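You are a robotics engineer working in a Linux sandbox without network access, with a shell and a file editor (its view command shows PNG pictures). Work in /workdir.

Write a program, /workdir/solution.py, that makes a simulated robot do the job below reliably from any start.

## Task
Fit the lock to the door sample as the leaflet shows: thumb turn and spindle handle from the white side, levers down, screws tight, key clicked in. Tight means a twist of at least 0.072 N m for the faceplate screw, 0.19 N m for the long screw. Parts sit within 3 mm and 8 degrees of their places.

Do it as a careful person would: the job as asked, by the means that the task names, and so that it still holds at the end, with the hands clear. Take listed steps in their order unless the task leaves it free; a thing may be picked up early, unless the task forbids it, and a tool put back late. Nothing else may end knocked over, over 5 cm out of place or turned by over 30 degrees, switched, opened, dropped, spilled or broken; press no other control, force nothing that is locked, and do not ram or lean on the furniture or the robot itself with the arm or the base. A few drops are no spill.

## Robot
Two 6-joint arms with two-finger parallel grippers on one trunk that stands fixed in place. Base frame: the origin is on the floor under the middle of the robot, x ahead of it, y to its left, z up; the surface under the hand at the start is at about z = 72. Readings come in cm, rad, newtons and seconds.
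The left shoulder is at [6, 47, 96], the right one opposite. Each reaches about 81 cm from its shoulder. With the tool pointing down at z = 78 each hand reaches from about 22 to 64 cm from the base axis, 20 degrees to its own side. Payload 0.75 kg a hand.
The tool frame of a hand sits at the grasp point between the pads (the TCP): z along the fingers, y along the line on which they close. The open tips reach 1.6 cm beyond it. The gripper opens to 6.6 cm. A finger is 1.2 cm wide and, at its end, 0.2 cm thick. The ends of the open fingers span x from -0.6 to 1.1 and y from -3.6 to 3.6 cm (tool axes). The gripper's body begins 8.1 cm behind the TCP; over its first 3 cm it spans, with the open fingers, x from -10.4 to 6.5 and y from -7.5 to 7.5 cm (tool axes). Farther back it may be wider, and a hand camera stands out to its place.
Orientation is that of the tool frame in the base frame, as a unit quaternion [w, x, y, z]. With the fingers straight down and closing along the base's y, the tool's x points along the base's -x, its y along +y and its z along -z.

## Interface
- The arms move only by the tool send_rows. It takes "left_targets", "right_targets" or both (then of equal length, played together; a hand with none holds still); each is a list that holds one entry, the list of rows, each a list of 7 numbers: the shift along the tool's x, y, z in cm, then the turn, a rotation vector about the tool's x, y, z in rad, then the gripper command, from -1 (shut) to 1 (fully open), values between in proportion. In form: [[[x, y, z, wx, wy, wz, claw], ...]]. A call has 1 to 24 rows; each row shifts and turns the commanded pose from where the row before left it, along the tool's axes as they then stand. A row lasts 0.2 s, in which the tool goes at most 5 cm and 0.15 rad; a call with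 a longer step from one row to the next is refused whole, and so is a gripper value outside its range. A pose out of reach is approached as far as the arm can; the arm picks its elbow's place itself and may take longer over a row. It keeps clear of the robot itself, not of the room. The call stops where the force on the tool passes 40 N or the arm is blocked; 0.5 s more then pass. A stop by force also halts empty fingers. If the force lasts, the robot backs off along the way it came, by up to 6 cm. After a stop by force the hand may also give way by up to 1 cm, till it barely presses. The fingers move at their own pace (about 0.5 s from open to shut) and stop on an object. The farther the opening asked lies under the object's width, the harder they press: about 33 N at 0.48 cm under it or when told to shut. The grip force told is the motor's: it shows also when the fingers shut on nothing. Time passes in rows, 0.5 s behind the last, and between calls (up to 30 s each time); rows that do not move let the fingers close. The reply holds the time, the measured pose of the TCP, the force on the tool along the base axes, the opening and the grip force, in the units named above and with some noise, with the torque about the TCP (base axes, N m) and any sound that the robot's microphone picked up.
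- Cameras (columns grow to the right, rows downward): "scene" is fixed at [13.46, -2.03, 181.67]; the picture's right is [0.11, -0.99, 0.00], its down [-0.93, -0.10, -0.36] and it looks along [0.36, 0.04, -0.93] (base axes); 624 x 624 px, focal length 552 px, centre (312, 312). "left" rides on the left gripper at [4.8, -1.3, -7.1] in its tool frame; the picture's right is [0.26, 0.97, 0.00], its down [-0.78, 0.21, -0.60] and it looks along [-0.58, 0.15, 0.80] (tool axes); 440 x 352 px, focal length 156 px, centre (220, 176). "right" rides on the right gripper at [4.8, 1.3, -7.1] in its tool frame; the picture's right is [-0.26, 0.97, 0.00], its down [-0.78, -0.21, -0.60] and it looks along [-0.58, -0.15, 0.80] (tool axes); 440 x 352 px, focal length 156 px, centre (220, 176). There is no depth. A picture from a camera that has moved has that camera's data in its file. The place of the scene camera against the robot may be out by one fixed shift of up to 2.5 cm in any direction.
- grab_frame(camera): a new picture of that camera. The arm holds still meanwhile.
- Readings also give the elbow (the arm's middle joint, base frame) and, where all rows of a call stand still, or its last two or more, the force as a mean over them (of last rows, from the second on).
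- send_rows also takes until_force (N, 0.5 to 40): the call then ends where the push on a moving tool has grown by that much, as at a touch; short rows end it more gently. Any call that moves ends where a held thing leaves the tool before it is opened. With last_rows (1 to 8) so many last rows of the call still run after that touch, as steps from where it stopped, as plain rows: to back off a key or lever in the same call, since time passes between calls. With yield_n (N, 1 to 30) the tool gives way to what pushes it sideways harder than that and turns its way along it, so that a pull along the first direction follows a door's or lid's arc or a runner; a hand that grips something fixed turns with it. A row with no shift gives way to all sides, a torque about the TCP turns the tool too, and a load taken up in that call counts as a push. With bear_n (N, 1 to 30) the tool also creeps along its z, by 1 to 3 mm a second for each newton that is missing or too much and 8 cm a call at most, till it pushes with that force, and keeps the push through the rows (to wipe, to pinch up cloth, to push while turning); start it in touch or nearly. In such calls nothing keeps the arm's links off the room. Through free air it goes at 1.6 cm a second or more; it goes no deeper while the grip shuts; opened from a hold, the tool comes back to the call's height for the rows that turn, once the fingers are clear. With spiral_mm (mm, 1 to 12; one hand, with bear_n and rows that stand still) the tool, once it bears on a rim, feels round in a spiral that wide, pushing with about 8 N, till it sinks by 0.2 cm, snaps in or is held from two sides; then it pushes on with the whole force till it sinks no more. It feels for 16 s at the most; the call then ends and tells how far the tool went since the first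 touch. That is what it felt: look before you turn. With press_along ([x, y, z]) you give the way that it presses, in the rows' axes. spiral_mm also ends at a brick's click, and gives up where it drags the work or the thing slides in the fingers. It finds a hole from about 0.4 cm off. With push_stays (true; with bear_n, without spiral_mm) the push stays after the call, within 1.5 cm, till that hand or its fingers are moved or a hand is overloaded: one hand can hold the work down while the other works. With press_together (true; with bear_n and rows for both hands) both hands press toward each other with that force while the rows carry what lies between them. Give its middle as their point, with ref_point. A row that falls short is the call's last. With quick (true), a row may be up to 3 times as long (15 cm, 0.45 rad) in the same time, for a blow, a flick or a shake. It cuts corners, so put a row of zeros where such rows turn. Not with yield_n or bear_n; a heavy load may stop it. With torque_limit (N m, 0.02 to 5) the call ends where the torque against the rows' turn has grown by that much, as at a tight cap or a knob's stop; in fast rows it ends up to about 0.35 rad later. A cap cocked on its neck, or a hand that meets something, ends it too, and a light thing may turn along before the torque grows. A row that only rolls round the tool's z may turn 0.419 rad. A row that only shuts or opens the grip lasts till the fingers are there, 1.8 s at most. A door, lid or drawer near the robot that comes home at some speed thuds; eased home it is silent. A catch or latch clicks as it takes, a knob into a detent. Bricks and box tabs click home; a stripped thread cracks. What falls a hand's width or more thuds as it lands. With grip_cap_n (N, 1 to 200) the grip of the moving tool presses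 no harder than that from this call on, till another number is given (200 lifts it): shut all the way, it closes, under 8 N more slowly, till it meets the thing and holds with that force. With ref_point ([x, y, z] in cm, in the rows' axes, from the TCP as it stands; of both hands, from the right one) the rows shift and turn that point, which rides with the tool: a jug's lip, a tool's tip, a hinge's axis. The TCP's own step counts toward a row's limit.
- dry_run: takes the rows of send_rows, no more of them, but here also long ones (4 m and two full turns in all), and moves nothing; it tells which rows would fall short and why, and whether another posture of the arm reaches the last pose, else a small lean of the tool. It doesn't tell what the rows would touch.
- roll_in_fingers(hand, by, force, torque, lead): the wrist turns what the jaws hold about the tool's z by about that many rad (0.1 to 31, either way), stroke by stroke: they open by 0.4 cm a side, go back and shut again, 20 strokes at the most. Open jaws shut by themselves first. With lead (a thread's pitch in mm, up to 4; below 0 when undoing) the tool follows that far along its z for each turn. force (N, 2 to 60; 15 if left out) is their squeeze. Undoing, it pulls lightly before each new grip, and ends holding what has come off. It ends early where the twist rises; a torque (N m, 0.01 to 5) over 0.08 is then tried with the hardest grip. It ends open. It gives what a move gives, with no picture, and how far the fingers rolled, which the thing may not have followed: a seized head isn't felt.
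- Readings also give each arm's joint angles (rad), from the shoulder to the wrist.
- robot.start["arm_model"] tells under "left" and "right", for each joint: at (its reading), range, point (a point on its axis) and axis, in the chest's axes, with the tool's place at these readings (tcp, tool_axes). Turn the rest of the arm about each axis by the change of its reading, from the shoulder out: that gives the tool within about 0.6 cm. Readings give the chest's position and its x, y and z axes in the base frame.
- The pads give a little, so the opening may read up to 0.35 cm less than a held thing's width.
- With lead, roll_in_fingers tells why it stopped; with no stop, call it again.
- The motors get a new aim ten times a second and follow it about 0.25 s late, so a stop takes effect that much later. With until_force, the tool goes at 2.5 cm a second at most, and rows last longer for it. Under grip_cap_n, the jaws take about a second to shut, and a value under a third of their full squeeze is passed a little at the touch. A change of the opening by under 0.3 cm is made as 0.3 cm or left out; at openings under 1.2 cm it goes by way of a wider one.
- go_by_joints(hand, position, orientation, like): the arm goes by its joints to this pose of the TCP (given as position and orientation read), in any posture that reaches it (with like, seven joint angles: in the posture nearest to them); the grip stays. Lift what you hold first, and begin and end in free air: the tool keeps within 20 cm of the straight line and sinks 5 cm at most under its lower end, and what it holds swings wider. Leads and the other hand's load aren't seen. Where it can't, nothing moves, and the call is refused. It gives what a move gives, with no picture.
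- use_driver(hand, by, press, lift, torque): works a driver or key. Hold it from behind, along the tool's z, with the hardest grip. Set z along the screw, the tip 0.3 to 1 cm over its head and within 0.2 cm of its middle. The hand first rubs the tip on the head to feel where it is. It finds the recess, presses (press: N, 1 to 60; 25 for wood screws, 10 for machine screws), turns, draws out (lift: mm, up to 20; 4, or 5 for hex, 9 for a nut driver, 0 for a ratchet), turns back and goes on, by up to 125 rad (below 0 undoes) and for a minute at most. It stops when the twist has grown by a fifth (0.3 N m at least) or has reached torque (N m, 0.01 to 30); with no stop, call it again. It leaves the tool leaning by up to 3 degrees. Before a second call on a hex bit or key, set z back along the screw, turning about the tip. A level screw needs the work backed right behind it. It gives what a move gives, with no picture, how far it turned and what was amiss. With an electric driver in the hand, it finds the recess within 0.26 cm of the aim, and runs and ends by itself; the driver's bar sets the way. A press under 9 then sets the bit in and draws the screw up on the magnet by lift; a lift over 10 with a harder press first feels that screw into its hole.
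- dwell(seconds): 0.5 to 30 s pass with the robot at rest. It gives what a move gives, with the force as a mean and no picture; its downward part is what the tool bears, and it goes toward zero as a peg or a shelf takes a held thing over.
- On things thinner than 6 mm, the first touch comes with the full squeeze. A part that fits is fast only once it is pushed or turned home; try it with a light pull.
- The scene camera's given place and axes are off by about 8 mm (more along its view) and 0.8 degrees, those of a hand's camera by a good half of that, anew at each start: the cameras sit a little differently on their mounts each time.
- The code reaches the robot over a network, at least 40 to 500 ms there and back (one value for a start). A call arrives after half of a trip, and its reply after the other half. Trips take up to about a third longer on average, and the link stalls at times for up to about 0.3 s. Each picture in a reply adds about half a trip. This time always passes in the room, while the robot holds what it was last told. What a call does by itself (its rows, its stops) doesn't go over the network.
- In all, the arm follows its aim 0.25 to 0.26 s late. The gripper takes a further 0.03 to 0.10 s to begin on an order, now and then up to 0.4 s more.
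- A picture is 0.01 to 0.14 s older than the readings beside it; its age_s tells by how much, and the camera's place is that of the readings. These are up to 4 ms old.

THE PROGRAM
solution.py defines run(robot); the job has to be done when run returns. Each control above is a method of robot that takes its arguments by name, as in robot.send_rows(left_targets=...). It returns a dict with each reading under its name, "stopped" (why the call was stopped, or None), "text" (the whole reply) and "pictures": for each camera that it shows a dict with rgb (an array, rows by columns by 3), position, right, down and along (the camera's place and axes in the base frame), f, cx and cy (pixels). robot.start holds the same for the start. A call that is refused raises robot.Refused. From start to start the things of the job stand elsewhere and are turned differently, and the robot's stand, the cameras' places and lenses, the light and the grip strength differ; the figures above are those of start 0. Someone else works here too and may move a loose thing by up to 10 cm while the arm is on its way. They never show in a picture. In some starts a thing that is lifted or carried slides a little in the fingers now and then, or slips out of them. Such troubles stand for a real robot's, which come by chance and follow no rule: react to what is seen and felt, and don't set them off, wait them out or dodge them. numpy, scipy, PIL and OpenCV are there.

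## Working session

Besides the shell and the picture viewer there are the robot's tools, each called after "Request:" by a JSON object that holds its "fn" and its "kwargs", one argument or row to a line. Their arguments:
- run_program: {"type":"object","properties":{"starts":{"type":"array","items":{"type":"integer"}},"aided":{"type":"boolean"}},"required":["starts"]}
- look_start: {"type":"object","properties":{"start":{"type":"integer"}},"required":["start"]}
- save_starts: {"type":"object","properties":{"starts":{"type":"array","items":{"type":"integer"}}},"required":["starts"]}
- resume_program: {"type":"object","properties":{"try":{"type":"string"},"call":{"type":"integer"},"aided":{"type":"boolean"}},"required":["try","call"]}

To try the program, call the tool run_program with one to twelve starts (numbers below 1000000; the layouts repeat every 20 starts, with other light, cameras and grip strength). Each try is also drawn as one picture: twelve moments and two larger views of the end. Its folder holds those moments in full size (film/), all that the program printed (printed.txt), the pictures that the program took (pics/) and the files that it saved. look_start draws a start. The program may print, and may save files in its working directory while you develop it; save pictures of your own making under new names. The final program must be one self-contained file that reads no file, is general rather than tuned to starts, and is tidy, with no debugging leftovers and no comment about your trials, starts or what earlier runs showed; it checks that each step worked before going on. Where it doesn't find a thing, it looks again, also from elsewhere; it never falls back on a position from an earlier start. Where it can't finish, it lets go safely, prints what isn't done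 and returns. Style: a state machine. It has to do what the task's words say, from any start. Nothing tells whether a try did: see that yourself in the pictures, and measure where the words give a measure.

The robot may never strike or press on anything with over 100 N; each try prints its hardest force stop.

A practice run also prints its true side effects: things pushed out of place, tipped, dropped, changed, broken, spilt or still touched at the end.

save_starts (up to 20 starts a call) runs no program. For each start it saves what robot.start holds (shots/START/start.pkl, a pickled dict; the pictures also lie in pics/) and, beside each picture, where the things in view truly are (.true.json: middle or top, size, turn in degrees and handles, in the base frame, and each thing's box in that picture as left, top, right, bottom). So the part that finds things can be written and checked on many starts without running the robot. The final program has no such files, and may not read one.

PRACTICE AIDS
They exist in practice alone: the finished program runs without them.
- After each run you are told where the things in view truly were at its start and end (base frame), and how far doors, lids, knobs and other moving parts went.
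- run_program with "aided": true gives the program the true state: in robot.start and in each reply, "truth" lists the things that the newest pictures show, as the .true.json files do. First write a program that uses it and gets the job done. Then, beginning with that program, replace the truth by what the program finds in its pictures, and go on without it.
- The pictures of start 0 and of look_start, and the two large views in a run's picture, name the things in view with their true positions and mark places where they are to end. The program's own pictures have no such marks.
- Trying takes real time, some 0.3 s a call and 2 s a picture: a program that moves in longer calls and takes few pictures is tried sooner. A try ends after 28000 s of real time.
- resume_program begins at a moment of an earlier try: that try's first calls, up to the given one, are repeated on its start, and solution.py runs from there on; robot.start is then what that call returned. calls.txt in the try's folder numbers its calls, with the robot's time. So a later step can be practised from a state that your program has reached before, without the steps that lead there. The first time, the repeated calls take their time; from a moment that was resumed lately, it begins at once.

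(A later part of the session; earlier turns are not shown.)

```bash
cd /workdir && cat src/40_vision.py src/50_scene.py
```

```text
# ----------------------------------------------------------------------------
# Vision: fitting shapes to the edges of a picture.
# ----------------------------------------------------------------------------

def sharp(slope, around):
    """What is left of a slope beyond that around it: much of an outline, little of a gleam or shadow."""
    return 1.4 * (slope - np.clip(around, np.minimum(slope, 0), np.maximum(slope, 0)))


class Picture:
    """A picture, the pose of its camera, and the part of it that the fingers leave free."""
    TURNS = 16

    def __init__(self, data, camera):
        self.rgb = np.asarray(data["rgb"], np.float32)
        self.camera = camera
        self.f, self.centre = data["f"], np.array([data["cx"], data["cy"]]) - 0.5
        self.free = np.ones(self.rgb.shape[:2], bool)
        red, green, blue = np.moveaxis(self.rgb, 2, 0)
        light = (red + green + blue) / 3
        self.gain = 130 / (cv2.GaussianBlur(light, (0, 0), 5) + 40)
        self.channels = cv2.GaussianBlur(np.dstack([light, 1.2 * (red - blue), 1.2 * (red - green)]), (0, 0), 0.6)
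        smooth = cv2.GaussianBlur(self.channels, (0, 0), 0.7)
        slopes = [cv2.Sobel(smooth, cv2.CV_32F, dx, 1 - dx, scale=0.125) * self.gain[..., None] for dx in (1, 0)]
        self.slopes = [sharp(slope, cv2.GaussianBlur(slope, (0, 0), 2)) for slope in slopes]
        self.maps = {}

    @property
    def eye(self):
        return self.camera[:3, 3]

    def project(self, points):
        local = (points - self.eye) @ self.camera[:3, :3]
        depth = np.maximum(local[..., 2], 0.3)
        return self.centre + self.f * local[..., :2] / depth[..., None], depth

    def ray(self, pixel):
        return self.camera[:3, :3] @ np.r_[(np.asarray(pixel) - self.centre) / self.f, 1.0]

    def shows(self, pixels, border=3):
        height, width = self.free.shape
        u, v = np.round(pixels[..., 0]).astype(int), np.round(pixels[..., 1]).astype(int)
        inside = (u >= border) & (u < width - border) & (v >= border) & (v < height - border)
        return inside & self.free[np.clip(v, 0, height - 1), np.clip(u, 0, width - 1)]

    def cover(self, points, margin):
        """Marks the hull of the points as hidden."""
        blind = np.zeros(self.free.shape, np.uint8)
        cv2.fillConvexPoly(blind, cv2.convexHull(self.project(points)[0].astype(np.int32)), 1)
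        self.free &= cv2.dilate(blind, np.ones((2 * margin + 1,) * 2, np.uint8)) == 0

    @staticmethod
    def strength(slope, cue):
        """How much a slope across an edge looks like the expected one, from 0 to 1."""
        size = np.sqrt((slope ** 2).sum(-1))
        signed = np.maximum(1.2 * (slope * CUES[cue]).sum(-1), 0.3 * size)
        return np.where(cue == ANY, size, signed)

    def edge_maps(self, cue, sector, spreads):
        """For one kind and direction of edge: how near such an edge is, at several spreads."""
        if (cue, sector) not in self.maps:
            c, s = np.cos(2 * np.pi * sector / self.TURNS), np.sin(2 * np.pi * sector / self.TURNS)
            across = self.slopes[0] * np.float32(c) + self.slopes[1] * np.float32(s)
            along = self.slopes[1] * np.float32(c) - self.slopes[0] * np.float32(s)
            value = self.strength(across, cue) - np.sqrt((along ** 2).sum(-1)) - 1
            value = np.maximum(value, 0).astype(np.float32)
            peak = cv2.dilate(value, np.ones((3, 3), np.uint8))
            value = value / (peak + 5) * value / (peak + 1e-3)
            value[~self.free] = 0.25
            layers = []
            for spread in spreads:
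                wide = cv2.dilate(value, np.ones((2 * (spread // 2) + 1,) * 2, np.uint8))
                layers.append((255 * cv2.blur(wide, (spread | 1,) * 2)).astype(np.uint8))
            self.maps[cue, sector] = np.array(layers)
        return self.maps[cue, sector]


class Sighting:
    """The edge points that a picture should show of a shape at a pose."""

    def __init__(self, picture, shape, where, solids=()):
        self.picture, self.origin = picture, where[:3, 3]
        rotation = where[:3, :3]
        rows, keep = shape.edges_from(place(inverse(where), picture.eye))
        points = place(where, rows[:, :3])
        pixels, depth = picture.project(points)
        keep &= (depth > 1.5) & picture.shows(pixels)
        keep[keep] = ~hidden(picture.eye, points[keep], shape.solids_at(where) + list(solids))
        self.index = np.flatnonzero(keep)
        rows, self.points, self.pixels = rows[keep], points[keep], pixels[keep]
        ahead = (np.eye(3)[:2] * picture.f - (self.pixels - picture.centre)[..., None] * Z) / depth[keep, None, None]
        ahead = ahead @ picture.camera[:3, :3].T
        self.flow = np.concatenate([ahead, np.cross((self.points - self.origin)[:, None], ahead)], 2)
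        tangent = np.einsum("nij,nj->ni", ahead, rows[:, 3:6] @ rotation.T)
        outward = np.einsum("nij,nj->ni", ahead, rows[:, 6:9] @ rotation.T)
        self.normals = unit(tangent[:, ::-1] * [1, -1])
        self.normals[(self.normals * outward).sum(1) < 0] *= -1
        self.cues = rows[:, 9].astype(int)
        self.weights = rows[:, 10] * np.minimum(np.linalg.norm(tangent, axis=1) * rows[:, 11] / 3, 1.5)
        self.across = np.einsum("ni,nij->nj", self.normals, self.flow)

    def search(self, covariance, rng, count=3):
        """The steps within the covariance that best lay the points on edges, best first."""
        spreads = (15, 9, 5, 3, 1)
        share = np.cumsum(self.weights) / self.weights.sum()
        chosen = np.searchsorted(share, (np.arange(200) + 0.5) / 200)
        angles = np.arctan2(self.normals[chosen, 1], self.normals[chosen, 0])
        sectors = np.round(angles / (2 * np.pi) * Picture.TURNS).astype(int) % Picture.TURNS
        sectors = np.where(self.cues[chosen] == ANY, sectors % (Picture.TURNS // 2), sectors)
        kinds, kind = np.unique(self.cues[chosen] * Picture.TURNS + sectors, return_inverse=True)
        maps = np.array([self.picture.edge_maps(*divmod(k, Picture.TURNS), spreads) for k in kinds])
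        flow, across = self.flow[chosen].reshape(-1, 6), self.across[chosen]
        prior, metric = np.linalg.inv(covariance), across.T @ across / len(across)
        limit = np.array(maps.shape[:1:-1]) - 1
        steps = np.vstack([np.zeros(6), rng.normal(size=(5000, 6)) @ np.linalg.cholesky(covariance).T * 1.2])
        reach = np.sqrt(np.trace(metric @ covariance))
        for level, spread in enumerate(spreads):
            if spread > 2 * reach + 3:
                continue
            for _ in range(2):
                pixels = self.pixels[chosen] + (steps @ flow.T).reshape(len(steps), -1, 2)
                u, v = np.moveaxis(np.clip(pixels + 0.5, 0, limit).astype(np.int32), 2, 0)
                score = maps[kind, level, v, u].mean(1) / 255 - 0.002 * ((steps @ prior) * steps).sum(1)
                best = self.distinct(steps[np.argsort(-score)[:600]], metric, 0.3 * spread, 100)
                scatter = np.linalg.cholesky(np.linalg.inv(prior * 4 + metric * 6 / (0.5 * spread + 0.5) ** 2))
                steps = np.vstack([best, np.repeat(best, 2000 // len(best), 0)])
                steps[len(best):] += rng.normal(size=(len(steps) - len(best), 6)) @ scatter.T
        return self.distinct(best, metric, 1.5, count)

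    @staticmethod
    def distinct(steps, metric, apart, count):
        """The first steps that differ from each other by so many pixels."""
        inner = steps @ metric @ steps.T
        near = np.diag(inner)[:, None] + np.diag(inner) - 2 * inner < apart ** 2
        left, taken = np.ones(len(steps), bool), []
        while left.any() and len(taken) < count:
            taken.append(left.argmax())
            left &= ~near[taken[-1]]
        return steps[taken]

    def measure(self, reach):
        """For each point: how far off the nearest fitting edge is, in pixels, and how clear."""
        offsets = np.arange(-reach - 3, reach + 3.01, 0.5)
        line = self.pixels[:, None] + offsets[:, None] * self.normals[:, None]
        side = (self.normals[:, ::-1] * [1, -1])[:, None]
        profile = sum(cv2.remap(self.picture.channels, (line + k * side).astype(np.float32), None, cv2.INTER_CUBIC,
                                borderMode=cv2.BORDER_REPLICATE) for k in (-1, 0, 1)) / 3
        u, v = np.round(self.pixels).astype(int).T
        slope = (profile[:, 2:] - profile[:, :-2]) * self.picture.gain[v, u, None, None]
        value = Picture.strength(0.75 * sharp(slope[:, 4:-4], (slope[:, :-8] + slope[:, 8:]) / 2), self.cues[:, None])
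        before, here, after = value[:, :-2], value[:, 1:-1], value[:, 2:]
        offsets = offsets[6:-6]
        merit = np.where((here > before) & (here >= after), here, 0) * np.exp(-0.5 * (offsets / (0.6 * reach)) ** 2)
        rows, best = np.arange(len(value)), merit.argmax(1)
        before, here, after = before[rows, best], here[rows, best], after[rows, best]
        offset = offsets[best] + np.clip(0.25 * (after - before) / (2 * here - before - after + 1e-6), -0.3, 0.3)
        clarity = np.where(merit[rows, best] > 0, here ** 2 / (here ** 2 + 36), 0)
        return offset, clarity


class Fit:
    """Where each picture shows a shape, how surely, and the share of its edges that they show there."""

    def __init__(self, poses, covariance, support=0.0, extent=0.0):
        self.poses, self.covariance, self.support, self.extent = poses, covariance, support, extent

    def steps(self, guess):
        return np.concatenate([difference(where, guess) for where in self.poses])


class Fitting:
    """The search for a shape in pictures of one moment. Each has its own pose of the shape, as its
    camera may be off; the covariance of the steps from the guess to these poses ties them together."""

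    def __init__(self, pictures, solids, shape, guess, covariance):
        self.pictures, self.solids, self.shape, self.guess = pictures, solids, shape, guess
        self.start, self.prior = Fit([guess] * len(pictures), covariance), np.linalg.inv(covariance)
        self.rng = np.random.default_rng(0)

    def sighting(self, fit, i):
        return Sighting(self.pictures[i], self.shape, fit.poses[i], self.solids[i])

    def merit(self, fit):
        step = fit.steps(self.guess)
        return fit.support - 0.003 * step @ self.prior @ step / len(self.pictures)

    def refine(self, fit, step, used):
        """Moves a fit by a step and draws it onto the nearest edges of the pictures that are used."""
        for reach in (4, 3, 2, 2):
            fit = Fit([nudged(*pair) for pair in zip(fit.poses, step.reshape(-1, 6))], fit.covariance)
            sightings = [(i, self.sighting(fit, i)) for i in used]
            sightings = [(i, sighting) for i, sighting in sightings if sighting.weights.sum() > 3]
            if not sightings:
                return self.start
            offset, clarity = np.hstack([sighting.measure(reach) for _, sighting in sightings])
            weights = np.hstack([sighting.weights for _, sighting in sightings])
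            across = np.vstack([np.kron(np.eye(len(fit.poses))[i], sighting.across) for i, sighting in sightings])
            step, back = 0 * step, -fit.steps(self.guess)
            for scale in (0.5, 0.35, 0.25, 0.25):
                agreement = 1 / (1 + ((offset - across @ step) / (scale * reach)) ** 2)
                weighted = across.T * (weights * clarity * agreement)
                covariance = np.linalg.inv(weighted @ across + self.prior)
                step = covariance @ (weighted @ offset + self.prior @ back)
        found = clarity * np.exp(-0.5 * ((offset - across @ step) / 0.8) ** 2)
        return Fit([nudged(*pair) for pair in zip(fit.poses, step.reshape(-1, 6))], covariance,
                   np.average(found, weights=weights), weights.sum())

    def leads(self, fit, i, covariance, count):
        """Steps from a fit, within the covariance, that lay the shape on edges of one picture."""
        sighting, own = self.sighting(fit, i), slice(6 * i, 6 * i + 6)
        if sighting.weights.sum() <= 3:
            return []
        steps = sighting.search(covariance[own, own], self.rng, count)
        return steps @ np.linalg.solve(covariance[own, own], covariance[own])

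    def best(self):
        every, still = range(len(self.pictures)), np.zeros(len(self.prior))
        fits = [self.refine(self.start, still, every)]
        for i in every:
            for step in self.leads(self.start, i, self.start.covariance, 3):
                fit = self.refine(self.start, step, [i])
                for j in set(every) - {i}:
                    fit = self.refine(fit, next(iter(self.leads(fit, j, 2 * fit.covariance, 1)), still), every)
                fits.append(fit)
        best = max(fits, key=self.merit)
        for i in every:
            if np.abs(self.sighting(best, i).across @ difference(best.poses[i], self.guess)).max(initial=0) > 6:
                fits += [self.refine(best, step, every) for step in self.leads(best, i, 0.1 * self.start.covariance, 3)]
        return max(fits, key=self.merit)


# ----------------------------------------------------------------------------
# The scene: a tree of frames whose errors one Kalman filter keeps track of.
# ----------------------------------------------------------------------------

def both(rotation):
    return np.kron(np.eye(2), rotation)


class Frame:
    """A pose relative to a parent frame; its error is a step in the parent's axes."""

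    def __init__(self, scene, parent, local, covariance):
        self.scene, self.parent, self.local = scene, parent, local
        self.slot = scene.enrol(self, covariance)

    @property
    def pose(self):
        return self.local if self.parent is None else self.parent.pose @ self.local

    def inherited(self, parent):
        """The parent's axes, and how the errors of the scene move this frame by way of that parent."""
        if parent is None:
            return np.eye(3), np.zeros((6, len(self.scene.covariance)))
        above = parent.pose
        return above[:3, :3], carry(self.pose[:3, 3] - above[:3, 3]) @ parent.effect()

    def own_effect(self):
        return np.eye(6)

    def effect(self, against=None):
        """How the errors of the scene move this frame, in base axes; or move it against another."""
        rotation, result = self.inherited(self.parent)
        result[:, self.slot] += both(rotation) @ self.own_effect()
        return result if against is None else result - self.inherited(against)[1]

    def spread(self, against=None):
        effect = self.effect(against)
        return effect @ self.scene.covariance @ effect.T

    def correct(self, step):
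        self.local = nudged(self.local, step)

    def loosen(self, covariance):
        """Adds doubt, given in the frame's own axes."""
        turned = both(self.local[:3, :3])
        self.scene.covariance[self.slot, self.slot] += turned @ covariance @ turned.T

    def reset(self, parent, local, covariance):
        """Forgets all that was known of the frame."""
        self.parent, self.local = parent, local
        self.scene.covariance[self.slot] = self.scene.covariance[:, self.slot] = 0
        self.loosen(covariance)

    def hand_to(self, parent):
        """From now on the frame moves with another parent."""
        rotation, inherited = self.inherited(parent)
        change = np.eye(len(self.scene.covariance))
        change[self.slot] = both(rotation.T) @ (self.effect() - inherited)
        self.scene.covariance = change @ self.scene.covariance @ change.T
        self.local, self.parent = self.pose if parent is None else inverse(parent.pose) @ self.pose, parent


class Thing(Frame):
    """A frame with a shape. Its play is how it may shift unnoticed, as a covariance in its own axes."""

    def __init__(self, scene, name, shape):
        super().__init__(scene, None, np.eye(4), doubt(0, 0))
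        self.name, self.shape, self.known, self.play = name, shape, False, None

    def outline(self, count=24):
        points = self.shape.balls(self.pose)[:, :3]
        return points[::max(1, len(points) // count)]

    def solids(self):
        return self.shape.solids_at(self.pose) if self.known else []


class Scene:
    def __init__(self):
        self.frames, self.arms, self.covariance, self.clicks = [], [], np.zeros((0, 0)), 0

    def enrol(self, frame, covariance):
        slot = slice(len(self.covariance), len(self.covariance) + 6)
        self.covariance = np.pad(self.covariance, (0, 6))
        self.covariance[slot, slot] = covariance
        self.frames.append(frame)
        return slot

    def solids(self, without=()):
        return [solid for frame in self.frames if isinstance(frame, Thing) and frame not in without
                for solid in frame.solids()]

    def update(self, effect, prior, step, posterior):
        """Takes in that the errors' effect, which had the prior, is now this step with the posterior."""
        gain = self.covariance @ effect.T @ np.linalg.inv(prior)
        self.covariance -= gain @ (prior - posterior) @ gain.T
        self.covariance = (self.covariance + self.covariance.T) / 2
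        for frame in self.frames:
            frame.correct(gain[frame.slot] @ step)

    def tie(self, frame, against, where, covariance):
        """Takes in that a frame lies at a pose, as seen from another, within a covariance in base axes."""
        effect = frame.effect(against)
        spread = effect @ self.covariance @ effect.T
        self.update(effect, spread + covariance, difference(where, frame.pose), np.zeros((6, 6)))

    def fit(self, views, thing, extra=np.zeros((6, 6))):
        """Fits a thing to the arms' pictures near to where it is believed to be; returns also the prior."""
        effect = np.vstack([thing.effect(arm.camera) for arm in views])
        spread = (effect @ self.covariance @ effect.T + np.kron(np.eye(len(views)), doubt(0.015, 0.08))
                  + np.tile(extra, (len(views), len(views))))
        for arm, picture in views.items():
            picture.camera = arm.camera.pose
        solids = [self.solids(without=[thing]) + arm.other.solids() for arm in views]
        return Fitting(list(views.values()), solids, thing.shape, thing.pose, spread).best(), effect, spread

    def sight(self, views, thing):
        """Learns from a picture of one arm or both where a thing is, also if it has shifted;
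        tells whether they showed it."""
        fit, effect, spread = self.fit(views, thing)
        if thing.play is not None and fit.support < 0.85:
            turned = both(thing.pose[:3, :3])
            shift, _, wider = self.fit(views, thing, turned @ thing.play @ turned.T)
            if shift.support > max(fit.support + 0.07, thing.shape.LEAST):
                thing.loosen(thing.play)
                fit, spread = shift, wider
        seen = fit.support >= thing.shape.LEAST and fit.extent >= 8
        if seen:
            self.update(effect, spread, fit.steps(thing.pose), fit.covariance)
        return seen
```

```bash
cd /workdir && cat src/55_kinematics.py src/58_arm.py
```

```text
# ----------------------------------------------------------------------------
# Kinematics of one arm, for whole arrays of postures at once.
# ----------------------------------------------------------------------------

UPPER_ARM, FOREARM, HAND = np.array([6.0, 0.0, 30.0]), 30.0, 19.98
TOOL_AXES = np.array([[0, 0, 1.0], [0, 1, 0], [-1, 0, 0]])
LOWEST = np.array([-2.9, -1.6, 0.36, -2.95, -1.74, -2.95])
HIGHEST = np.array([2.9, 1.15, 2.75, 2.95, 1.9, 2.95])


def spin(axis, angles):
    """Rotations about one of the three axes."""
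    result = np.zeros(np.shape(angles) + (3, 3))
    i, j = (axis + 1) % 3, (axis + 2) % 3
    result[..., axis, axis] = 1
    result[..., i, i] = result[..., j, j] = np.cos(angles)
    result[..., j, i] = np.sin(angles)
    result[..., i, j] = -result[..., j, i]
    return result


def chain(sense, joints):
    """Tool pose against the shoulder, and each joint's axis and pivot. The left arm's sense is -1."""
    waist, shoulder, elbow, roll, pitch, twist = np.moveaxis(np.asarray(joints, float), -1, 0)
    base = spin(2, sense * waist)
    upper = base @ spin(1, shoulder)
    fore = upper @ spin(1, elbow - np.pi / 2) @ spin(0, sense * roll)
    hand = fore @ spin(1, pitch) @ spin(0, sense * twist)
    bend = upper @ UPPER_ARM
    wrist = bend + FOREARM * fore[..., 0]
    tool = np.zeros(base.shape[:-2] + (4, 4))
    tool[..., :3, :3], tool[..., :3, 3], tool[..., 3, 3] = hand @ TOOL_AXES, wrist + HAND * hand[..., 0], 1
    pivots = np.stack([0 * bend, 0 * bend, bend, wrist, wrist, wrist], -2)
    return tool, np.stack([sense * base[..., 2], base[..., 1], base[..., 1],
                           sense * fore[..., 0], fore[..., 1], sense * hand[..., 0]], -2), pivots


def jacobian(sense, joints):
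    tool, directions, pivots = chain(sense, joints)
    return np.vstack([np.cross(directions, tool[:3, 3] - pivots).T, directions.T])


def postures(sense, tool):
    """The two sets of joint angles, wrist bent either way, for tool poses; NaN where out of reach."""
    x, y, z = np.moveaxis(tool[..., :3, 3] - HAND * tool[..., :3, 2], -1, 0)
    upper, lean = np.linalg.norm(UPPER_ARM), np.arctan2(UPPER_ARM[0], UPPER_ARM[2])
    cosine = (x * x + y * y + z * z - upper ** 2 - FOREARM ** 2) / (2 * upper * FOREARM)
    bend = np.arccos(np.where(np.abs(cosine) <= 1, cosine, np.nan))
    rise = np.arctan2(z, np.hypot(x, y)) + np.arctan2(FOREARM * np.sin(bend), upper + FOREARM * np.cos(bend))
    waist, shoulder, elbow = np.arctan2(y, x), np.pi / 2 - lean - rise, bend + lean
    wrist = np.swapaxes(spin(2, waist) @ spin(1, shoulder + elbow - np.pi / 2), -1, -2) @ tool[..., :3, :3] @ TOOL_AXES.T
    return np.array([np.stack([sense * waist, shoulder, elbow,
                               sense * np.arctan2(way * wrist[..., 1, 0], -way * wrist[..., 2, 0]),
                               way * np.arccos(np.clip(wrist[..., 0, 0], -1, 1)),
                               sense * np.arctan2(way * wrist[..., 0, 1], way * wrist[..., 0, 2])], -1)
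                     for way in (1, -1)])


def leeway(joints):
    """How far the joints are from their nearest limit; below zero beyond it or out of reach."""
    return np.nan_to_num(np.minimum(joints - LOWEST, HIGHEST - joints).min(-1), nan=-1.0)


def ease(joints):
    """A merit for postures that are far from the limits, the straight wrist and a twisted forearm."""
    return (8 * np.minimum(leeway(joints), 0.35) + 4 * np.minimum(np.abs(joints[..., 4]), 0.4)
            - 0.15 * np.abs(joints[..., 3]) - 0.1 * np.abs(joints[..., 5]))


def gaps(centres, radii, solids):
    """The least gap between sets of balls and the solids."""
    if not solids:
        return np.full(centres.shape[:-2], np.inf)
    frames = np.array([solid[0] for solid in solids], np.float32)
    halves = np.array([solid[1] for solid in solids], np.float32)
    local = centres.astype(np.float32) @ np.concatenate(frames[:, :3, :3], 1)
    local = local.reshape(centres.shape[:-1] + (len(solids), 3)) - np.einsum("si,sij->sj", frames[:, :3, 3], frames[:, :3, :3])
    beyond = np.abs(local) - halves
    distance = np.sqrt((np.maximum(beyond, 0) ** 2).sum(-1)) + np.minimum(beyond.max(-1), 0)
    return (distance.min(-1) - radii).min(-1)


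# ----------------------------------------------------------------------------
# One arm: its calibration, its ways through free air and its closed-loop moves.
# ----------------------------------------------------------------------------

class Trouble(Exception):
    """A step did not go as planned."""


class Links(Frame):
    """The chain from shoulder to tool; its error is each joint's offset from its reading."""

    def __init__(self, scene, base, sense):
        super().__init__(scene, base, np.eye(4), np.eye(6) * (1.8 * DEG) ** 2)
        self.sense, self.readings, self.offsets = sense, np.zeros(6), np.zeros(6)

    def own_effect(self):
        return jacobian(self.sense, self.readings + self.offsets)

    def correct(self, step):
        self.offsets = self.offsets + step
        self.local = chain(self.sense, self.readings + self.offsets)[0]


class Friction:
    """Learns by how much each joint's aim must lead it: sag + way * drag."""
    SCATTER = np.array([0.9, 1.5, 2.2, 3, 2.5, 4]) * 1e-3
    SAG_DOUBT, DRAG_DOUBT = np.array([1, 7, 6, 8, 6, 5]) * 1e-3, np.array([0.6, 2.5, 1.2, 1, 1, 1]) * 1e-3

    def __init__(self):
        self.sag = np.array([0, -13, -3, 0, 0, 0]) * 1e-3
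        self.usual = np.array([2.3, 14.5, 7, 2.5, 3, 2]) * 1e-3
        self.drag, self.covariance = self.usual, np.zeros((6, 2, 2))
        self.forget(1.0)

    def forget(self, share):
        self.drag = self.drag + share * (self.usual - self.drag)
        self.covariance *= 1 - share
        self.covariance[:, 0, 0] += share * self.SAG_DOUBT ** 2
        self.covariance[:, 1, 1] += share * self.DRAG_DOUBT ** 2

    def lead(self, ways):
        return self.sag + ways * self.drag

    def learn(self, lags, moved, ways):
        """A joint that moved shows its lead; one that stuck shows only that it needs more."""
        short = np.clip(1.5e-3 - moved * ways, 0, 2.5e-3)
        pattern = np.column_stack([np.ones(6), ways]) * (ways != 0)[:, None]
        cross = np.einsum("jab,jb->ja", self.covariance, pattern)
        sigma = np.sqrt((cross * pattern).sum(1) + self.SCATTER ** 2)
        excess = np.clip((ways * (lags - self.lead(ways)) - short) / sigma, -3, 3)
        beyond = np.sqrt(2 / np.pi) / erfcx(excess / np.sqrt(2))
        surprise, told = np.where(short > 0, [beyond, beyond * (beyond - excess)], [excess, np.ones(6)])
        gain = cross / sigma[:, None]
        self.sag = self.sag + gain[:, 0] * surprise * ways
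        self.drag = np.clip(self.drag + gain[:, 1] * surprise * ways, 0.3 * self.usual, 1.6 * self.usual)
        self.covariance -= told[:, None, None] * gain[:, :, None] * gain[:, None]


class Arm:
    STIFFNESS = np.array([43, 265, 227, 30, 100, 10.0])    # N m / rad
    LEVERS = np.array([60, 55, 40, 14, 22, 10.0])          # about how far the hand goes per rad
    SLACK = doubt(0.07, 0.15, lever=(0, 0, 10))            # what the calibration cannot explain
    SUBSETS = [np.flatnonzero(mask >> np.arange(6) & 1) for mask in range(64)]
    FIXTURES = [(pose((-1, 0, 41)), np.array([18.5, 70, 41.5]), False)]

    def __init__(self, robot, scene, name):
        self.robot, self.scene, self.name = robot, scene, name
        self.sense = -1 if name == "left" else 1
        self.shoulder = pose((6, -47 * self.sense, 96))
        self.base = Frame(scene, None, self.shoulder, doubt(0.4, 0.5))
        self.links = Links(scene, self.base, self.sense)
        self.tool = Frame(scene, self.links, np.eye(4), self.SLACK)
        self.friction, self.claw, self.load, self.backing = Friction(), 1.0, None, None
        self.read(robot.start)
        self.command, self.aim, self.target = self.measured, self.joints, self.joints
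        self.ways = np.zeros(6)
        data = robot.start["pictures"][name]
        view = pose(data["position"], axes(data["along"], data["right"]))
        self.camera = Frame(scene, self.tool, inverse(self.measured) @ view, doubt(0.4, 0.4))
        self.lens = data
        scene.arms.append(self)

    @property
    def other(self):
        return next(arm for arm in self.scene.arms if arm is not self)

    @property
    def joints(self):
        return self.links.readings

    # Readings

    def read(self, reply):
        w, x, y, z = reply[self.name + "_orientation"]
        self.measured = pose(reply[self.name + "_position"], Rotation.from_quat([x, y, z, w]).as_matrix())
        self.opening = reply[self.name + "_grip_width"]
        self.force = np.array(reply.get(self.name + "_mean force", reply[self.name + "_contact_force"]))
        self.torque = np.array(reply[self.name + "_ft_torque"])
        joints = np.delete(reply[self.name + "_joint angles"], 2)
        trust = np.repeat([0.12, 0.7], 3)
        miss = trust * difference(self.measured, self.shoulder @ chain(self.sense, joints)[0])
        effect = trust[:, None] * jacobian(self.sense, joints)
        joints = joints + np.linalg.solve(effect.T @ effect + np.eye(6), effect.T @ miss)
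        way = np.abs(joints - self.joints).sum()
        self.links.readings = joints
        self.links.correct(0)
        if way > 0.004:
            self.fade(np.exp(-way / 0.8))
            self.friction.forget(min(0.3 * way + way ** 2, 1.0))

    def fade(self, kept):
        """What was learnt of the slack holds only near the posture where it was seen."""
        slot, covariance = self.tool.slot, self.scene.covariance
        covariance[slot] *= kept
        covariance[:, slot] *= kept
        covariance[slot, slot] += (1 - kept ** 2) * self.SLACK
        self.tool.local = between(np.eye(4), self.tool.local, kept)

    def call(self, method, **arguments):
        reply = method(**arguments)
        for arm in self.scene.arms:
            arm.read(reply)
        self.scene.clicks += "click" in reply["text"]
        return reply

    def look(self):
        return self.masked(self.robot.grab_frame(camera=self.name)["pictures"][self.name])

    def masked(self, data):
        picture = Picture(data, self.camera.pose)
        for side in (-1, 1):
            picture.cover(place(self.tool.pose, finger_hull(self.opening, side)), 2)
        return picture

    # Postures

    def solve(self, tools):
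        """Both sets of joint readings at which the tool truly has these poses."""
        return postures(self.sense, inverse(self.base.pose) @ tools @ inverse(self.tool.local)) - self.links.offsets

    def nearest(self, tool, joints):
        options = self.solve(tool)
        options[:, 3::2] = (options[:, 3::2] - joints[3::2] + np.pi) % (2 * np.pi) + joints[3::2] - np.pi
        return options[np.argmin(np.nan_to_num(np.abs(options - joints).sum(1)))]

    def balls(self, joints, opening=None, laden=True):
        """Centres and radii of balls that fill out the arm and its load."""
        tool, _, pivots = chain(self.sense, joints + self.links.offsets)
        shares = np.linspace(0, 1, 6)[:, None]
        centres = [hands(tool, self.opening if opening is None else opening),
                   pivots[..., 2:3, :] * (1 - shares) + pivots[..., 3:4, :] * shares]
        radii = [HAND_RADII, np.full(6, 4.0)]
        if laden and self.load is not None:
            balls = self.load.shape.balls(self.load.local)
            centres.append(place(tool, balls[:, :3]))
            radii.append(balls[:, 3])
        return place(self.base.pose, np.concatenate(centres, -2)), np.concatenate(radii)

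    def solids(self):
        centres, radii = self.balls(self.joints, laden=False)
        return [(pose(centre, self.tool.pose[:3, :3]), np.full(3, 0.75 * radius), False)
                for centre, radius in zip(centres, radii)]

    def clearance(self, joints, without=(), opening=None, laden=True, alone=False):
        """The least gap that the arm leaves in each posture to the bench, the things and the other arm."""
        centres, radii = self.balls(joints, opening, laden)
        gap = np.minimum(gaps(centres, radii, self.scene.solids([self.load, *without]) + self.FIXTURES),
                         (centres[..., 2] - radii).min(-1) - BENCH)
        if alone:
            return gap
        others, their_radii = self.other.balls(self.other.joints, laden=False)
        apart = (cdist(centres.reshape(-1, 3), others) - their_radii).min(1).reshape(centres.shape[:-1])
        return np.minimum(gap, (apart - radii).min(-1) - 0.5)

    def route(self, goal, margin=2.5, tilt=180):
        """Postures that lead to a goal through free air, with the load tilted by no more than asked."""
        start, rng = self.joints, np.random.default_rng(0)
        ends = np.array([start, goal])
        allowed = np.minimum(self.clearance(ends) - 0.3, margin)
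        if allowed[1] < -1:
            raise Trouble(f"something is in the {self.name} arm's way")
        up = chain(self.sense, start)[0][2, :3]

        def clear(joints):
            away = np.abs((joints[:, None] - ends) * self.LEVERS).sum(2)
            upright = chain(self.sense, joints)[0][:, 2, :3] @ up >= np.cos(tilt * DEG) - 1e-9
            return upright & (self.clearance(joints) > np.minimum((allowed + 0.08 * away).min(1), margin))

        def free(a, b):
            return clear(np.linspace(a, b, int(np.abs((b - a) * self.LEVERS).sum() / 2.5) + 3)).all()

        if free(start, goal):
            return [goal]
        samples = start + np.clip(rng.uniform(-0.3, 1.3, (500, 1)), 0, 1) * (goal - start)
        samples += rng.uniform(0, 1, (500, 1)) * (rng.normal(size=(500, 6)) * [0.3, 0.3, 0.4, 0.4, 0.4, 0.4]
                                                  + [0, -0.6, 0.1, 0, 0.2, 0])
        samples = samples[leeway(samples) > 0]
        nodes = np.vstack([ends, samples[clear(samples)][:120]])
        lengths, checked = cdist(nodes * self.LEVERS, nodes * self.LEVERS) ** 1.2 + 8, set()
        for _ in range(600):
            distances, before = dijkstra(lengths, indices=0, return_predecessors=True)
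            if np.isinf(distances[1]):
                break
            path = [1]
            while path[0]:
                path.insert(0, before[path[0]])
            for a, b in zip(path, path[1:]):
                if (a, b) not in checked and not free(nodes[a], nodes[b]):
                    lengths[a, b] = lengths[b, a] = 0
                    break
                checked.add((a, b))
            else:
                return list(nodes[path[1:]])
        raise Trouble(f"the {self.name} arm finds no free way")

    def vantage(self, points, direction, distance, margin=2.5):
        """A posture from which the camera sees the points from about that direction and distance."""
        rng, count, middle = np.random.default_rng(0), 3000, np.mean(points, 0)
        picture = self.masked(self.lens)
        wander = np.linspace(0, 1, count)[:, None]
        views = unit(unit(direction) + 0.45 * wander * rng.normal(size=(count, 3)))
        ranges = distance * (1 + wander * rng.uniform(size=(count, 1)))
        sides = unit(np.cross(views, rng.normal(size=(count, 3))))
        cameras = np.tile(np.eye(4), (count, 1, 1))
        aside = spin(1, rng.normal(size=count) * 0.2) @ spin(0, rng.uniform(-0.65, -0.2, count))
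        cameras[:, :3, :3] = np.stack([sides, np.cross(views, sides), views], 2) @ aside
        cameras[:, :3, 3] = middle - views * ranges
        local = (points - cameras[:, None, :3, 3]) @ cameras[:, :3, :3]
        pixels = picture.centre + picture.f * local[..., :2] / np.maximum(local[..., 2:], 0.1)
        shown = np.mean([picture.shows(pixels + [0, shift], 15) for shift in (0, 15)], (0, 2))
        joints = self.solve(cameras @ inverse(self.camera.local))
        cost = (8 * (1 - shown) + 3 * np.linalg.norm(views - unit(direction), axis=1) + 2 * ranges[:, 0] / distance
                + 0.008 * np.abs((joints - self.joints) * self.LEVERS).sum(-1) + 0.15 * np.abs(joints[..., 3]))
        cost[(leeway(joints) < 0.03) | (np.abs(joints[..., 4]) < 0.2)] = np.inf
        cost, joints, free = cost.ravel(), joints.reshape(-1, 6), []
        order = np.argsort(cost)[:np.isfinite(cost).sum()]
        while len(order) and len(free) < 25:
            free += list(order[:200][self.clearance(joints[order[:200]]) > margin][:25])
            order = order[200:]
        if not free:
            raise Trouble(f"the {self.name} arm finds no place to look from")
        solids = self.other.solids()
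        return joints[min(free, key=lambda i: cost[i] + 8 * hidden(cameras[i % count, :3, 3], points, solids).mean())]

    # Moves

    def rows_to(self, aims, pace):
        """Rows that lead the aim through these joint angles, easing off at both ends."""
        path, marks = np.array([self.aim, *aims]), [0.0]
        for start, end in zip(path, path[1:]):
            tools = chain(self.sense, np.linspace(start, end, 5))[0]
            motion = np.array([difference(b, a) for a, b in zip(tools, tools[1:])])
            marks.append(marks[-1] + max(4 * np.linalg.norm(motion[:, :3], axis=1).max(), 1e-3,
                                         4 * np.linalg.norm(motion[:, 3:], axis=1).max() / 0.03,
                                         np.abs(end - start).max() / 0.035))
        stops = [0.0]
        while stops[-1] < marks[-1]:
            done, left = stops[-1], marks[-1] - stops[-1]
            stops.append(min(done + min(pace, 1 + 1.5 * done, 0.15 + 0.55 * left), marks[-1]))
        stops = sorted({*stops[1:], *np.array(marks[1:])[np.diff(marks) > 2 * pace]})
        aims = np.column_stack([np.interp(stops, marks, angles) for angles in path.T])
        rows = []
        for tool in self.shoulder @ chain(self.sense, aims)[0]:
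            change = inverse(self.command) @ tool
            shift, twist = change[:3, 3].round(2), turn_vector(change[:3, :3]).round(4)
            self.command = self.command @ pose(shift, turn(twist))
            rows.append([*shift.tolist(), *twist.tolist(), self.claw])
        self.aim = path[-1]
        return rows

    def send(self, rows):
        for first in range(0, len(rows), 24):
            reply = self.call(self.robot.send_rows, **{self.name + "_targets": [rows[first:first + 24]]})
            if reply["stopped"] or "out of reach" in reply["text"]:
                self.rest()
                if reply["stopped"]:
                    raise Trouble(reply["stopped"])
                return

    def rest(self):
        """Sets the aim to where the arm is; so it is known again after a move that was cut short."""
        self.target, self.ways = self.joints, np.zeros(6)
        self.aim = self.joints + self.friction.sag + self.give(self.joints)
        self.command = self.shoulder @ chain(self.sense, self.aim)[0]
        x, y, z, w = Rotation.from_matrix(self.command[:3, :3]).as_quat().tolist()
        self.call(self.robot.go_by_joints, hand=self.name, position=self.command[:3, 3].tolist(),
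                  orientation=[w, x, y, z], like=np.insert(self.aim, 2, 0).tolist())

    def give(self, joints, force=np.zeros(3)):
        """How far the soft joints yield when the tool bears its load and pushes with a force."""
        effect = jacobian(self.sense, joints)
        torques = force @ effect[:3]
        if self.load is not None:
            lever = chain(self.sense, joints)[0][:3, :3] @ place(self.load.local, self.load.centre)
            torques = torques + self.load.weight * (carry(lever) @ effect)[2]
        return torques / 100 / self.STIFFNESS

    def follow(self, targets, pace=4.0, force=np.zeros(3), free=True):
        """Leads the joints through these readings, the tool pushing with a force."""
        before, aims = self.joints, []
        for target in targets:
            step = target - self.target
            self.ways = np.where(np.abs(step) > 0.004 * np.abs(step).max(), np.sign(step), self.ways)
            is_long = np.abs(step * self.LEVERS).sum() > 5
            for stop in ([target - 0.98 * step, target] if is_long else [target]):
                aims.append(stop + self.friction.lead(self.ways) + self.give(stop, force))
            self.target = target
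        self.send(self.rows_to(aims, pace))
        if free:
            self.friction.learn(self.aim - self.joints - self.give(self.joints), self.joints - before, self.ways)

    def travel(self, goal, pace=4.0, **limits):
        for _ in range(4):
            self.follow(self.route(goal, **limits), pace)
            if np.abs(self.joints - goal).max() < 0.1:
                return
            self.rest()
        raise Trouble(f"the {self.name} arm does not get there")

    def track(self, tools):
        """The joint readings along tool poses, going on from the last target."""
        targets = [self.target]
        for tool in tools:
            targets.append(self.nearest(tool, targets[-1]))
            if leeway(targets[-1]) < -0.04:
                raise Trouble(f"the {self.name} arm cannot reach that far")
        return targets[1:]

    def line(self, goal, pace=1.5, free=True):
        """Moves the tool straight to a pose."""
        start, self.target = self.tool.pose, self.joints
        step = difference(goal, start)
        count = int(max(np.linalg.norm(step[:3]), 25 * np.linalg.norm(step[3:])) / pace) + 1
        self.follow(self.track([between(start, goal, (i + 1) / count) for i in range(count)]), free=free)

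    def settle(self, goal, tolerance, tries=10, free=True):
        """Brings the tool to a pose within a covariance, each time by the joints that spoil the least."""
        weight = np.linalg.cholesky(np.linalg.inv(tolerance)).T
        for _ in range(tries):
            miss = weight @ difference(goal, self.tool.pose)
            if np.linalg.norm(miss) < 1:
                return True
            effect = weight @ self.tool.effect()[:, self.links.slot]
            noise = ((effect * Friction.SCATTER) ** 2).sum(0)
            options = []
            for subset in self.SUBSETS[1:]:
                part, step = effect[:, subset], np.zeros(6)
                step[subset] = np.linalg.solve(part.T @ part + 200 * np.eye(len(subset)), part.T @ miss)
                options.append((((miss - effect @ step) ** 2).sum() + noise[subset].sum(), step))
            step = min(options, key=lambda option: option[0])[1]
            self.target, self.ways = self.joints, np.zeros(6)
            self.follow([self.joints + step], free=free)
        return np.linalg.norm(weight @ difference(goal, self.tool.pose)) < 1

    def lean(self, goal, way, force=np.zeros(3)):
        """Aims the tool at a pose that it nears along a way, to push with a force there."""
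        self.target = self.track([shifted(goal, -0.1 * way)])[0]
        self.follow(self.track([goal]), force=force, free=False)

    def haul(self, goal, limit, stride=0.8, force=0.0):
        """Moves the tool straight to a pose against a load, by a force up to a limit; returns the way left."""
        way = unit(goal[:3, 3] - self.tool.pose[:3, 3])
        force = force * way
        for _ in range(70):
            left = way @ difference(goal, self.tool.pose)[:3]
            if left < 0.15 or force @ way > limit:
                break
            stop = shifted(goal, -way * max(left - stride, 0))
            self.lean(stop, way, force)
            miss = difference(stop, self.tool.pose)[:3]
            force = force + 1.5 * miss + 1.5 * way * np.clip(miss @ way / min(left, stride), -1, 1)
        return left

    def back_off(self, way=3.5):
        self.line(self.tool.pose @ pose(-way * Z))

    def relax(self):
        self.target, self.ways = self.joints, np.zeros(6)
        self.follow([self.joints], pace=1.5, free=False)

    def grip(self, opening):
        self.claw = float(np.clip(opening / 3.3 - 1, -1, 1))
        self.send([[0, 0, 0, 0, 0, 0, self.claw]] * 2)
        return self.opening
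```

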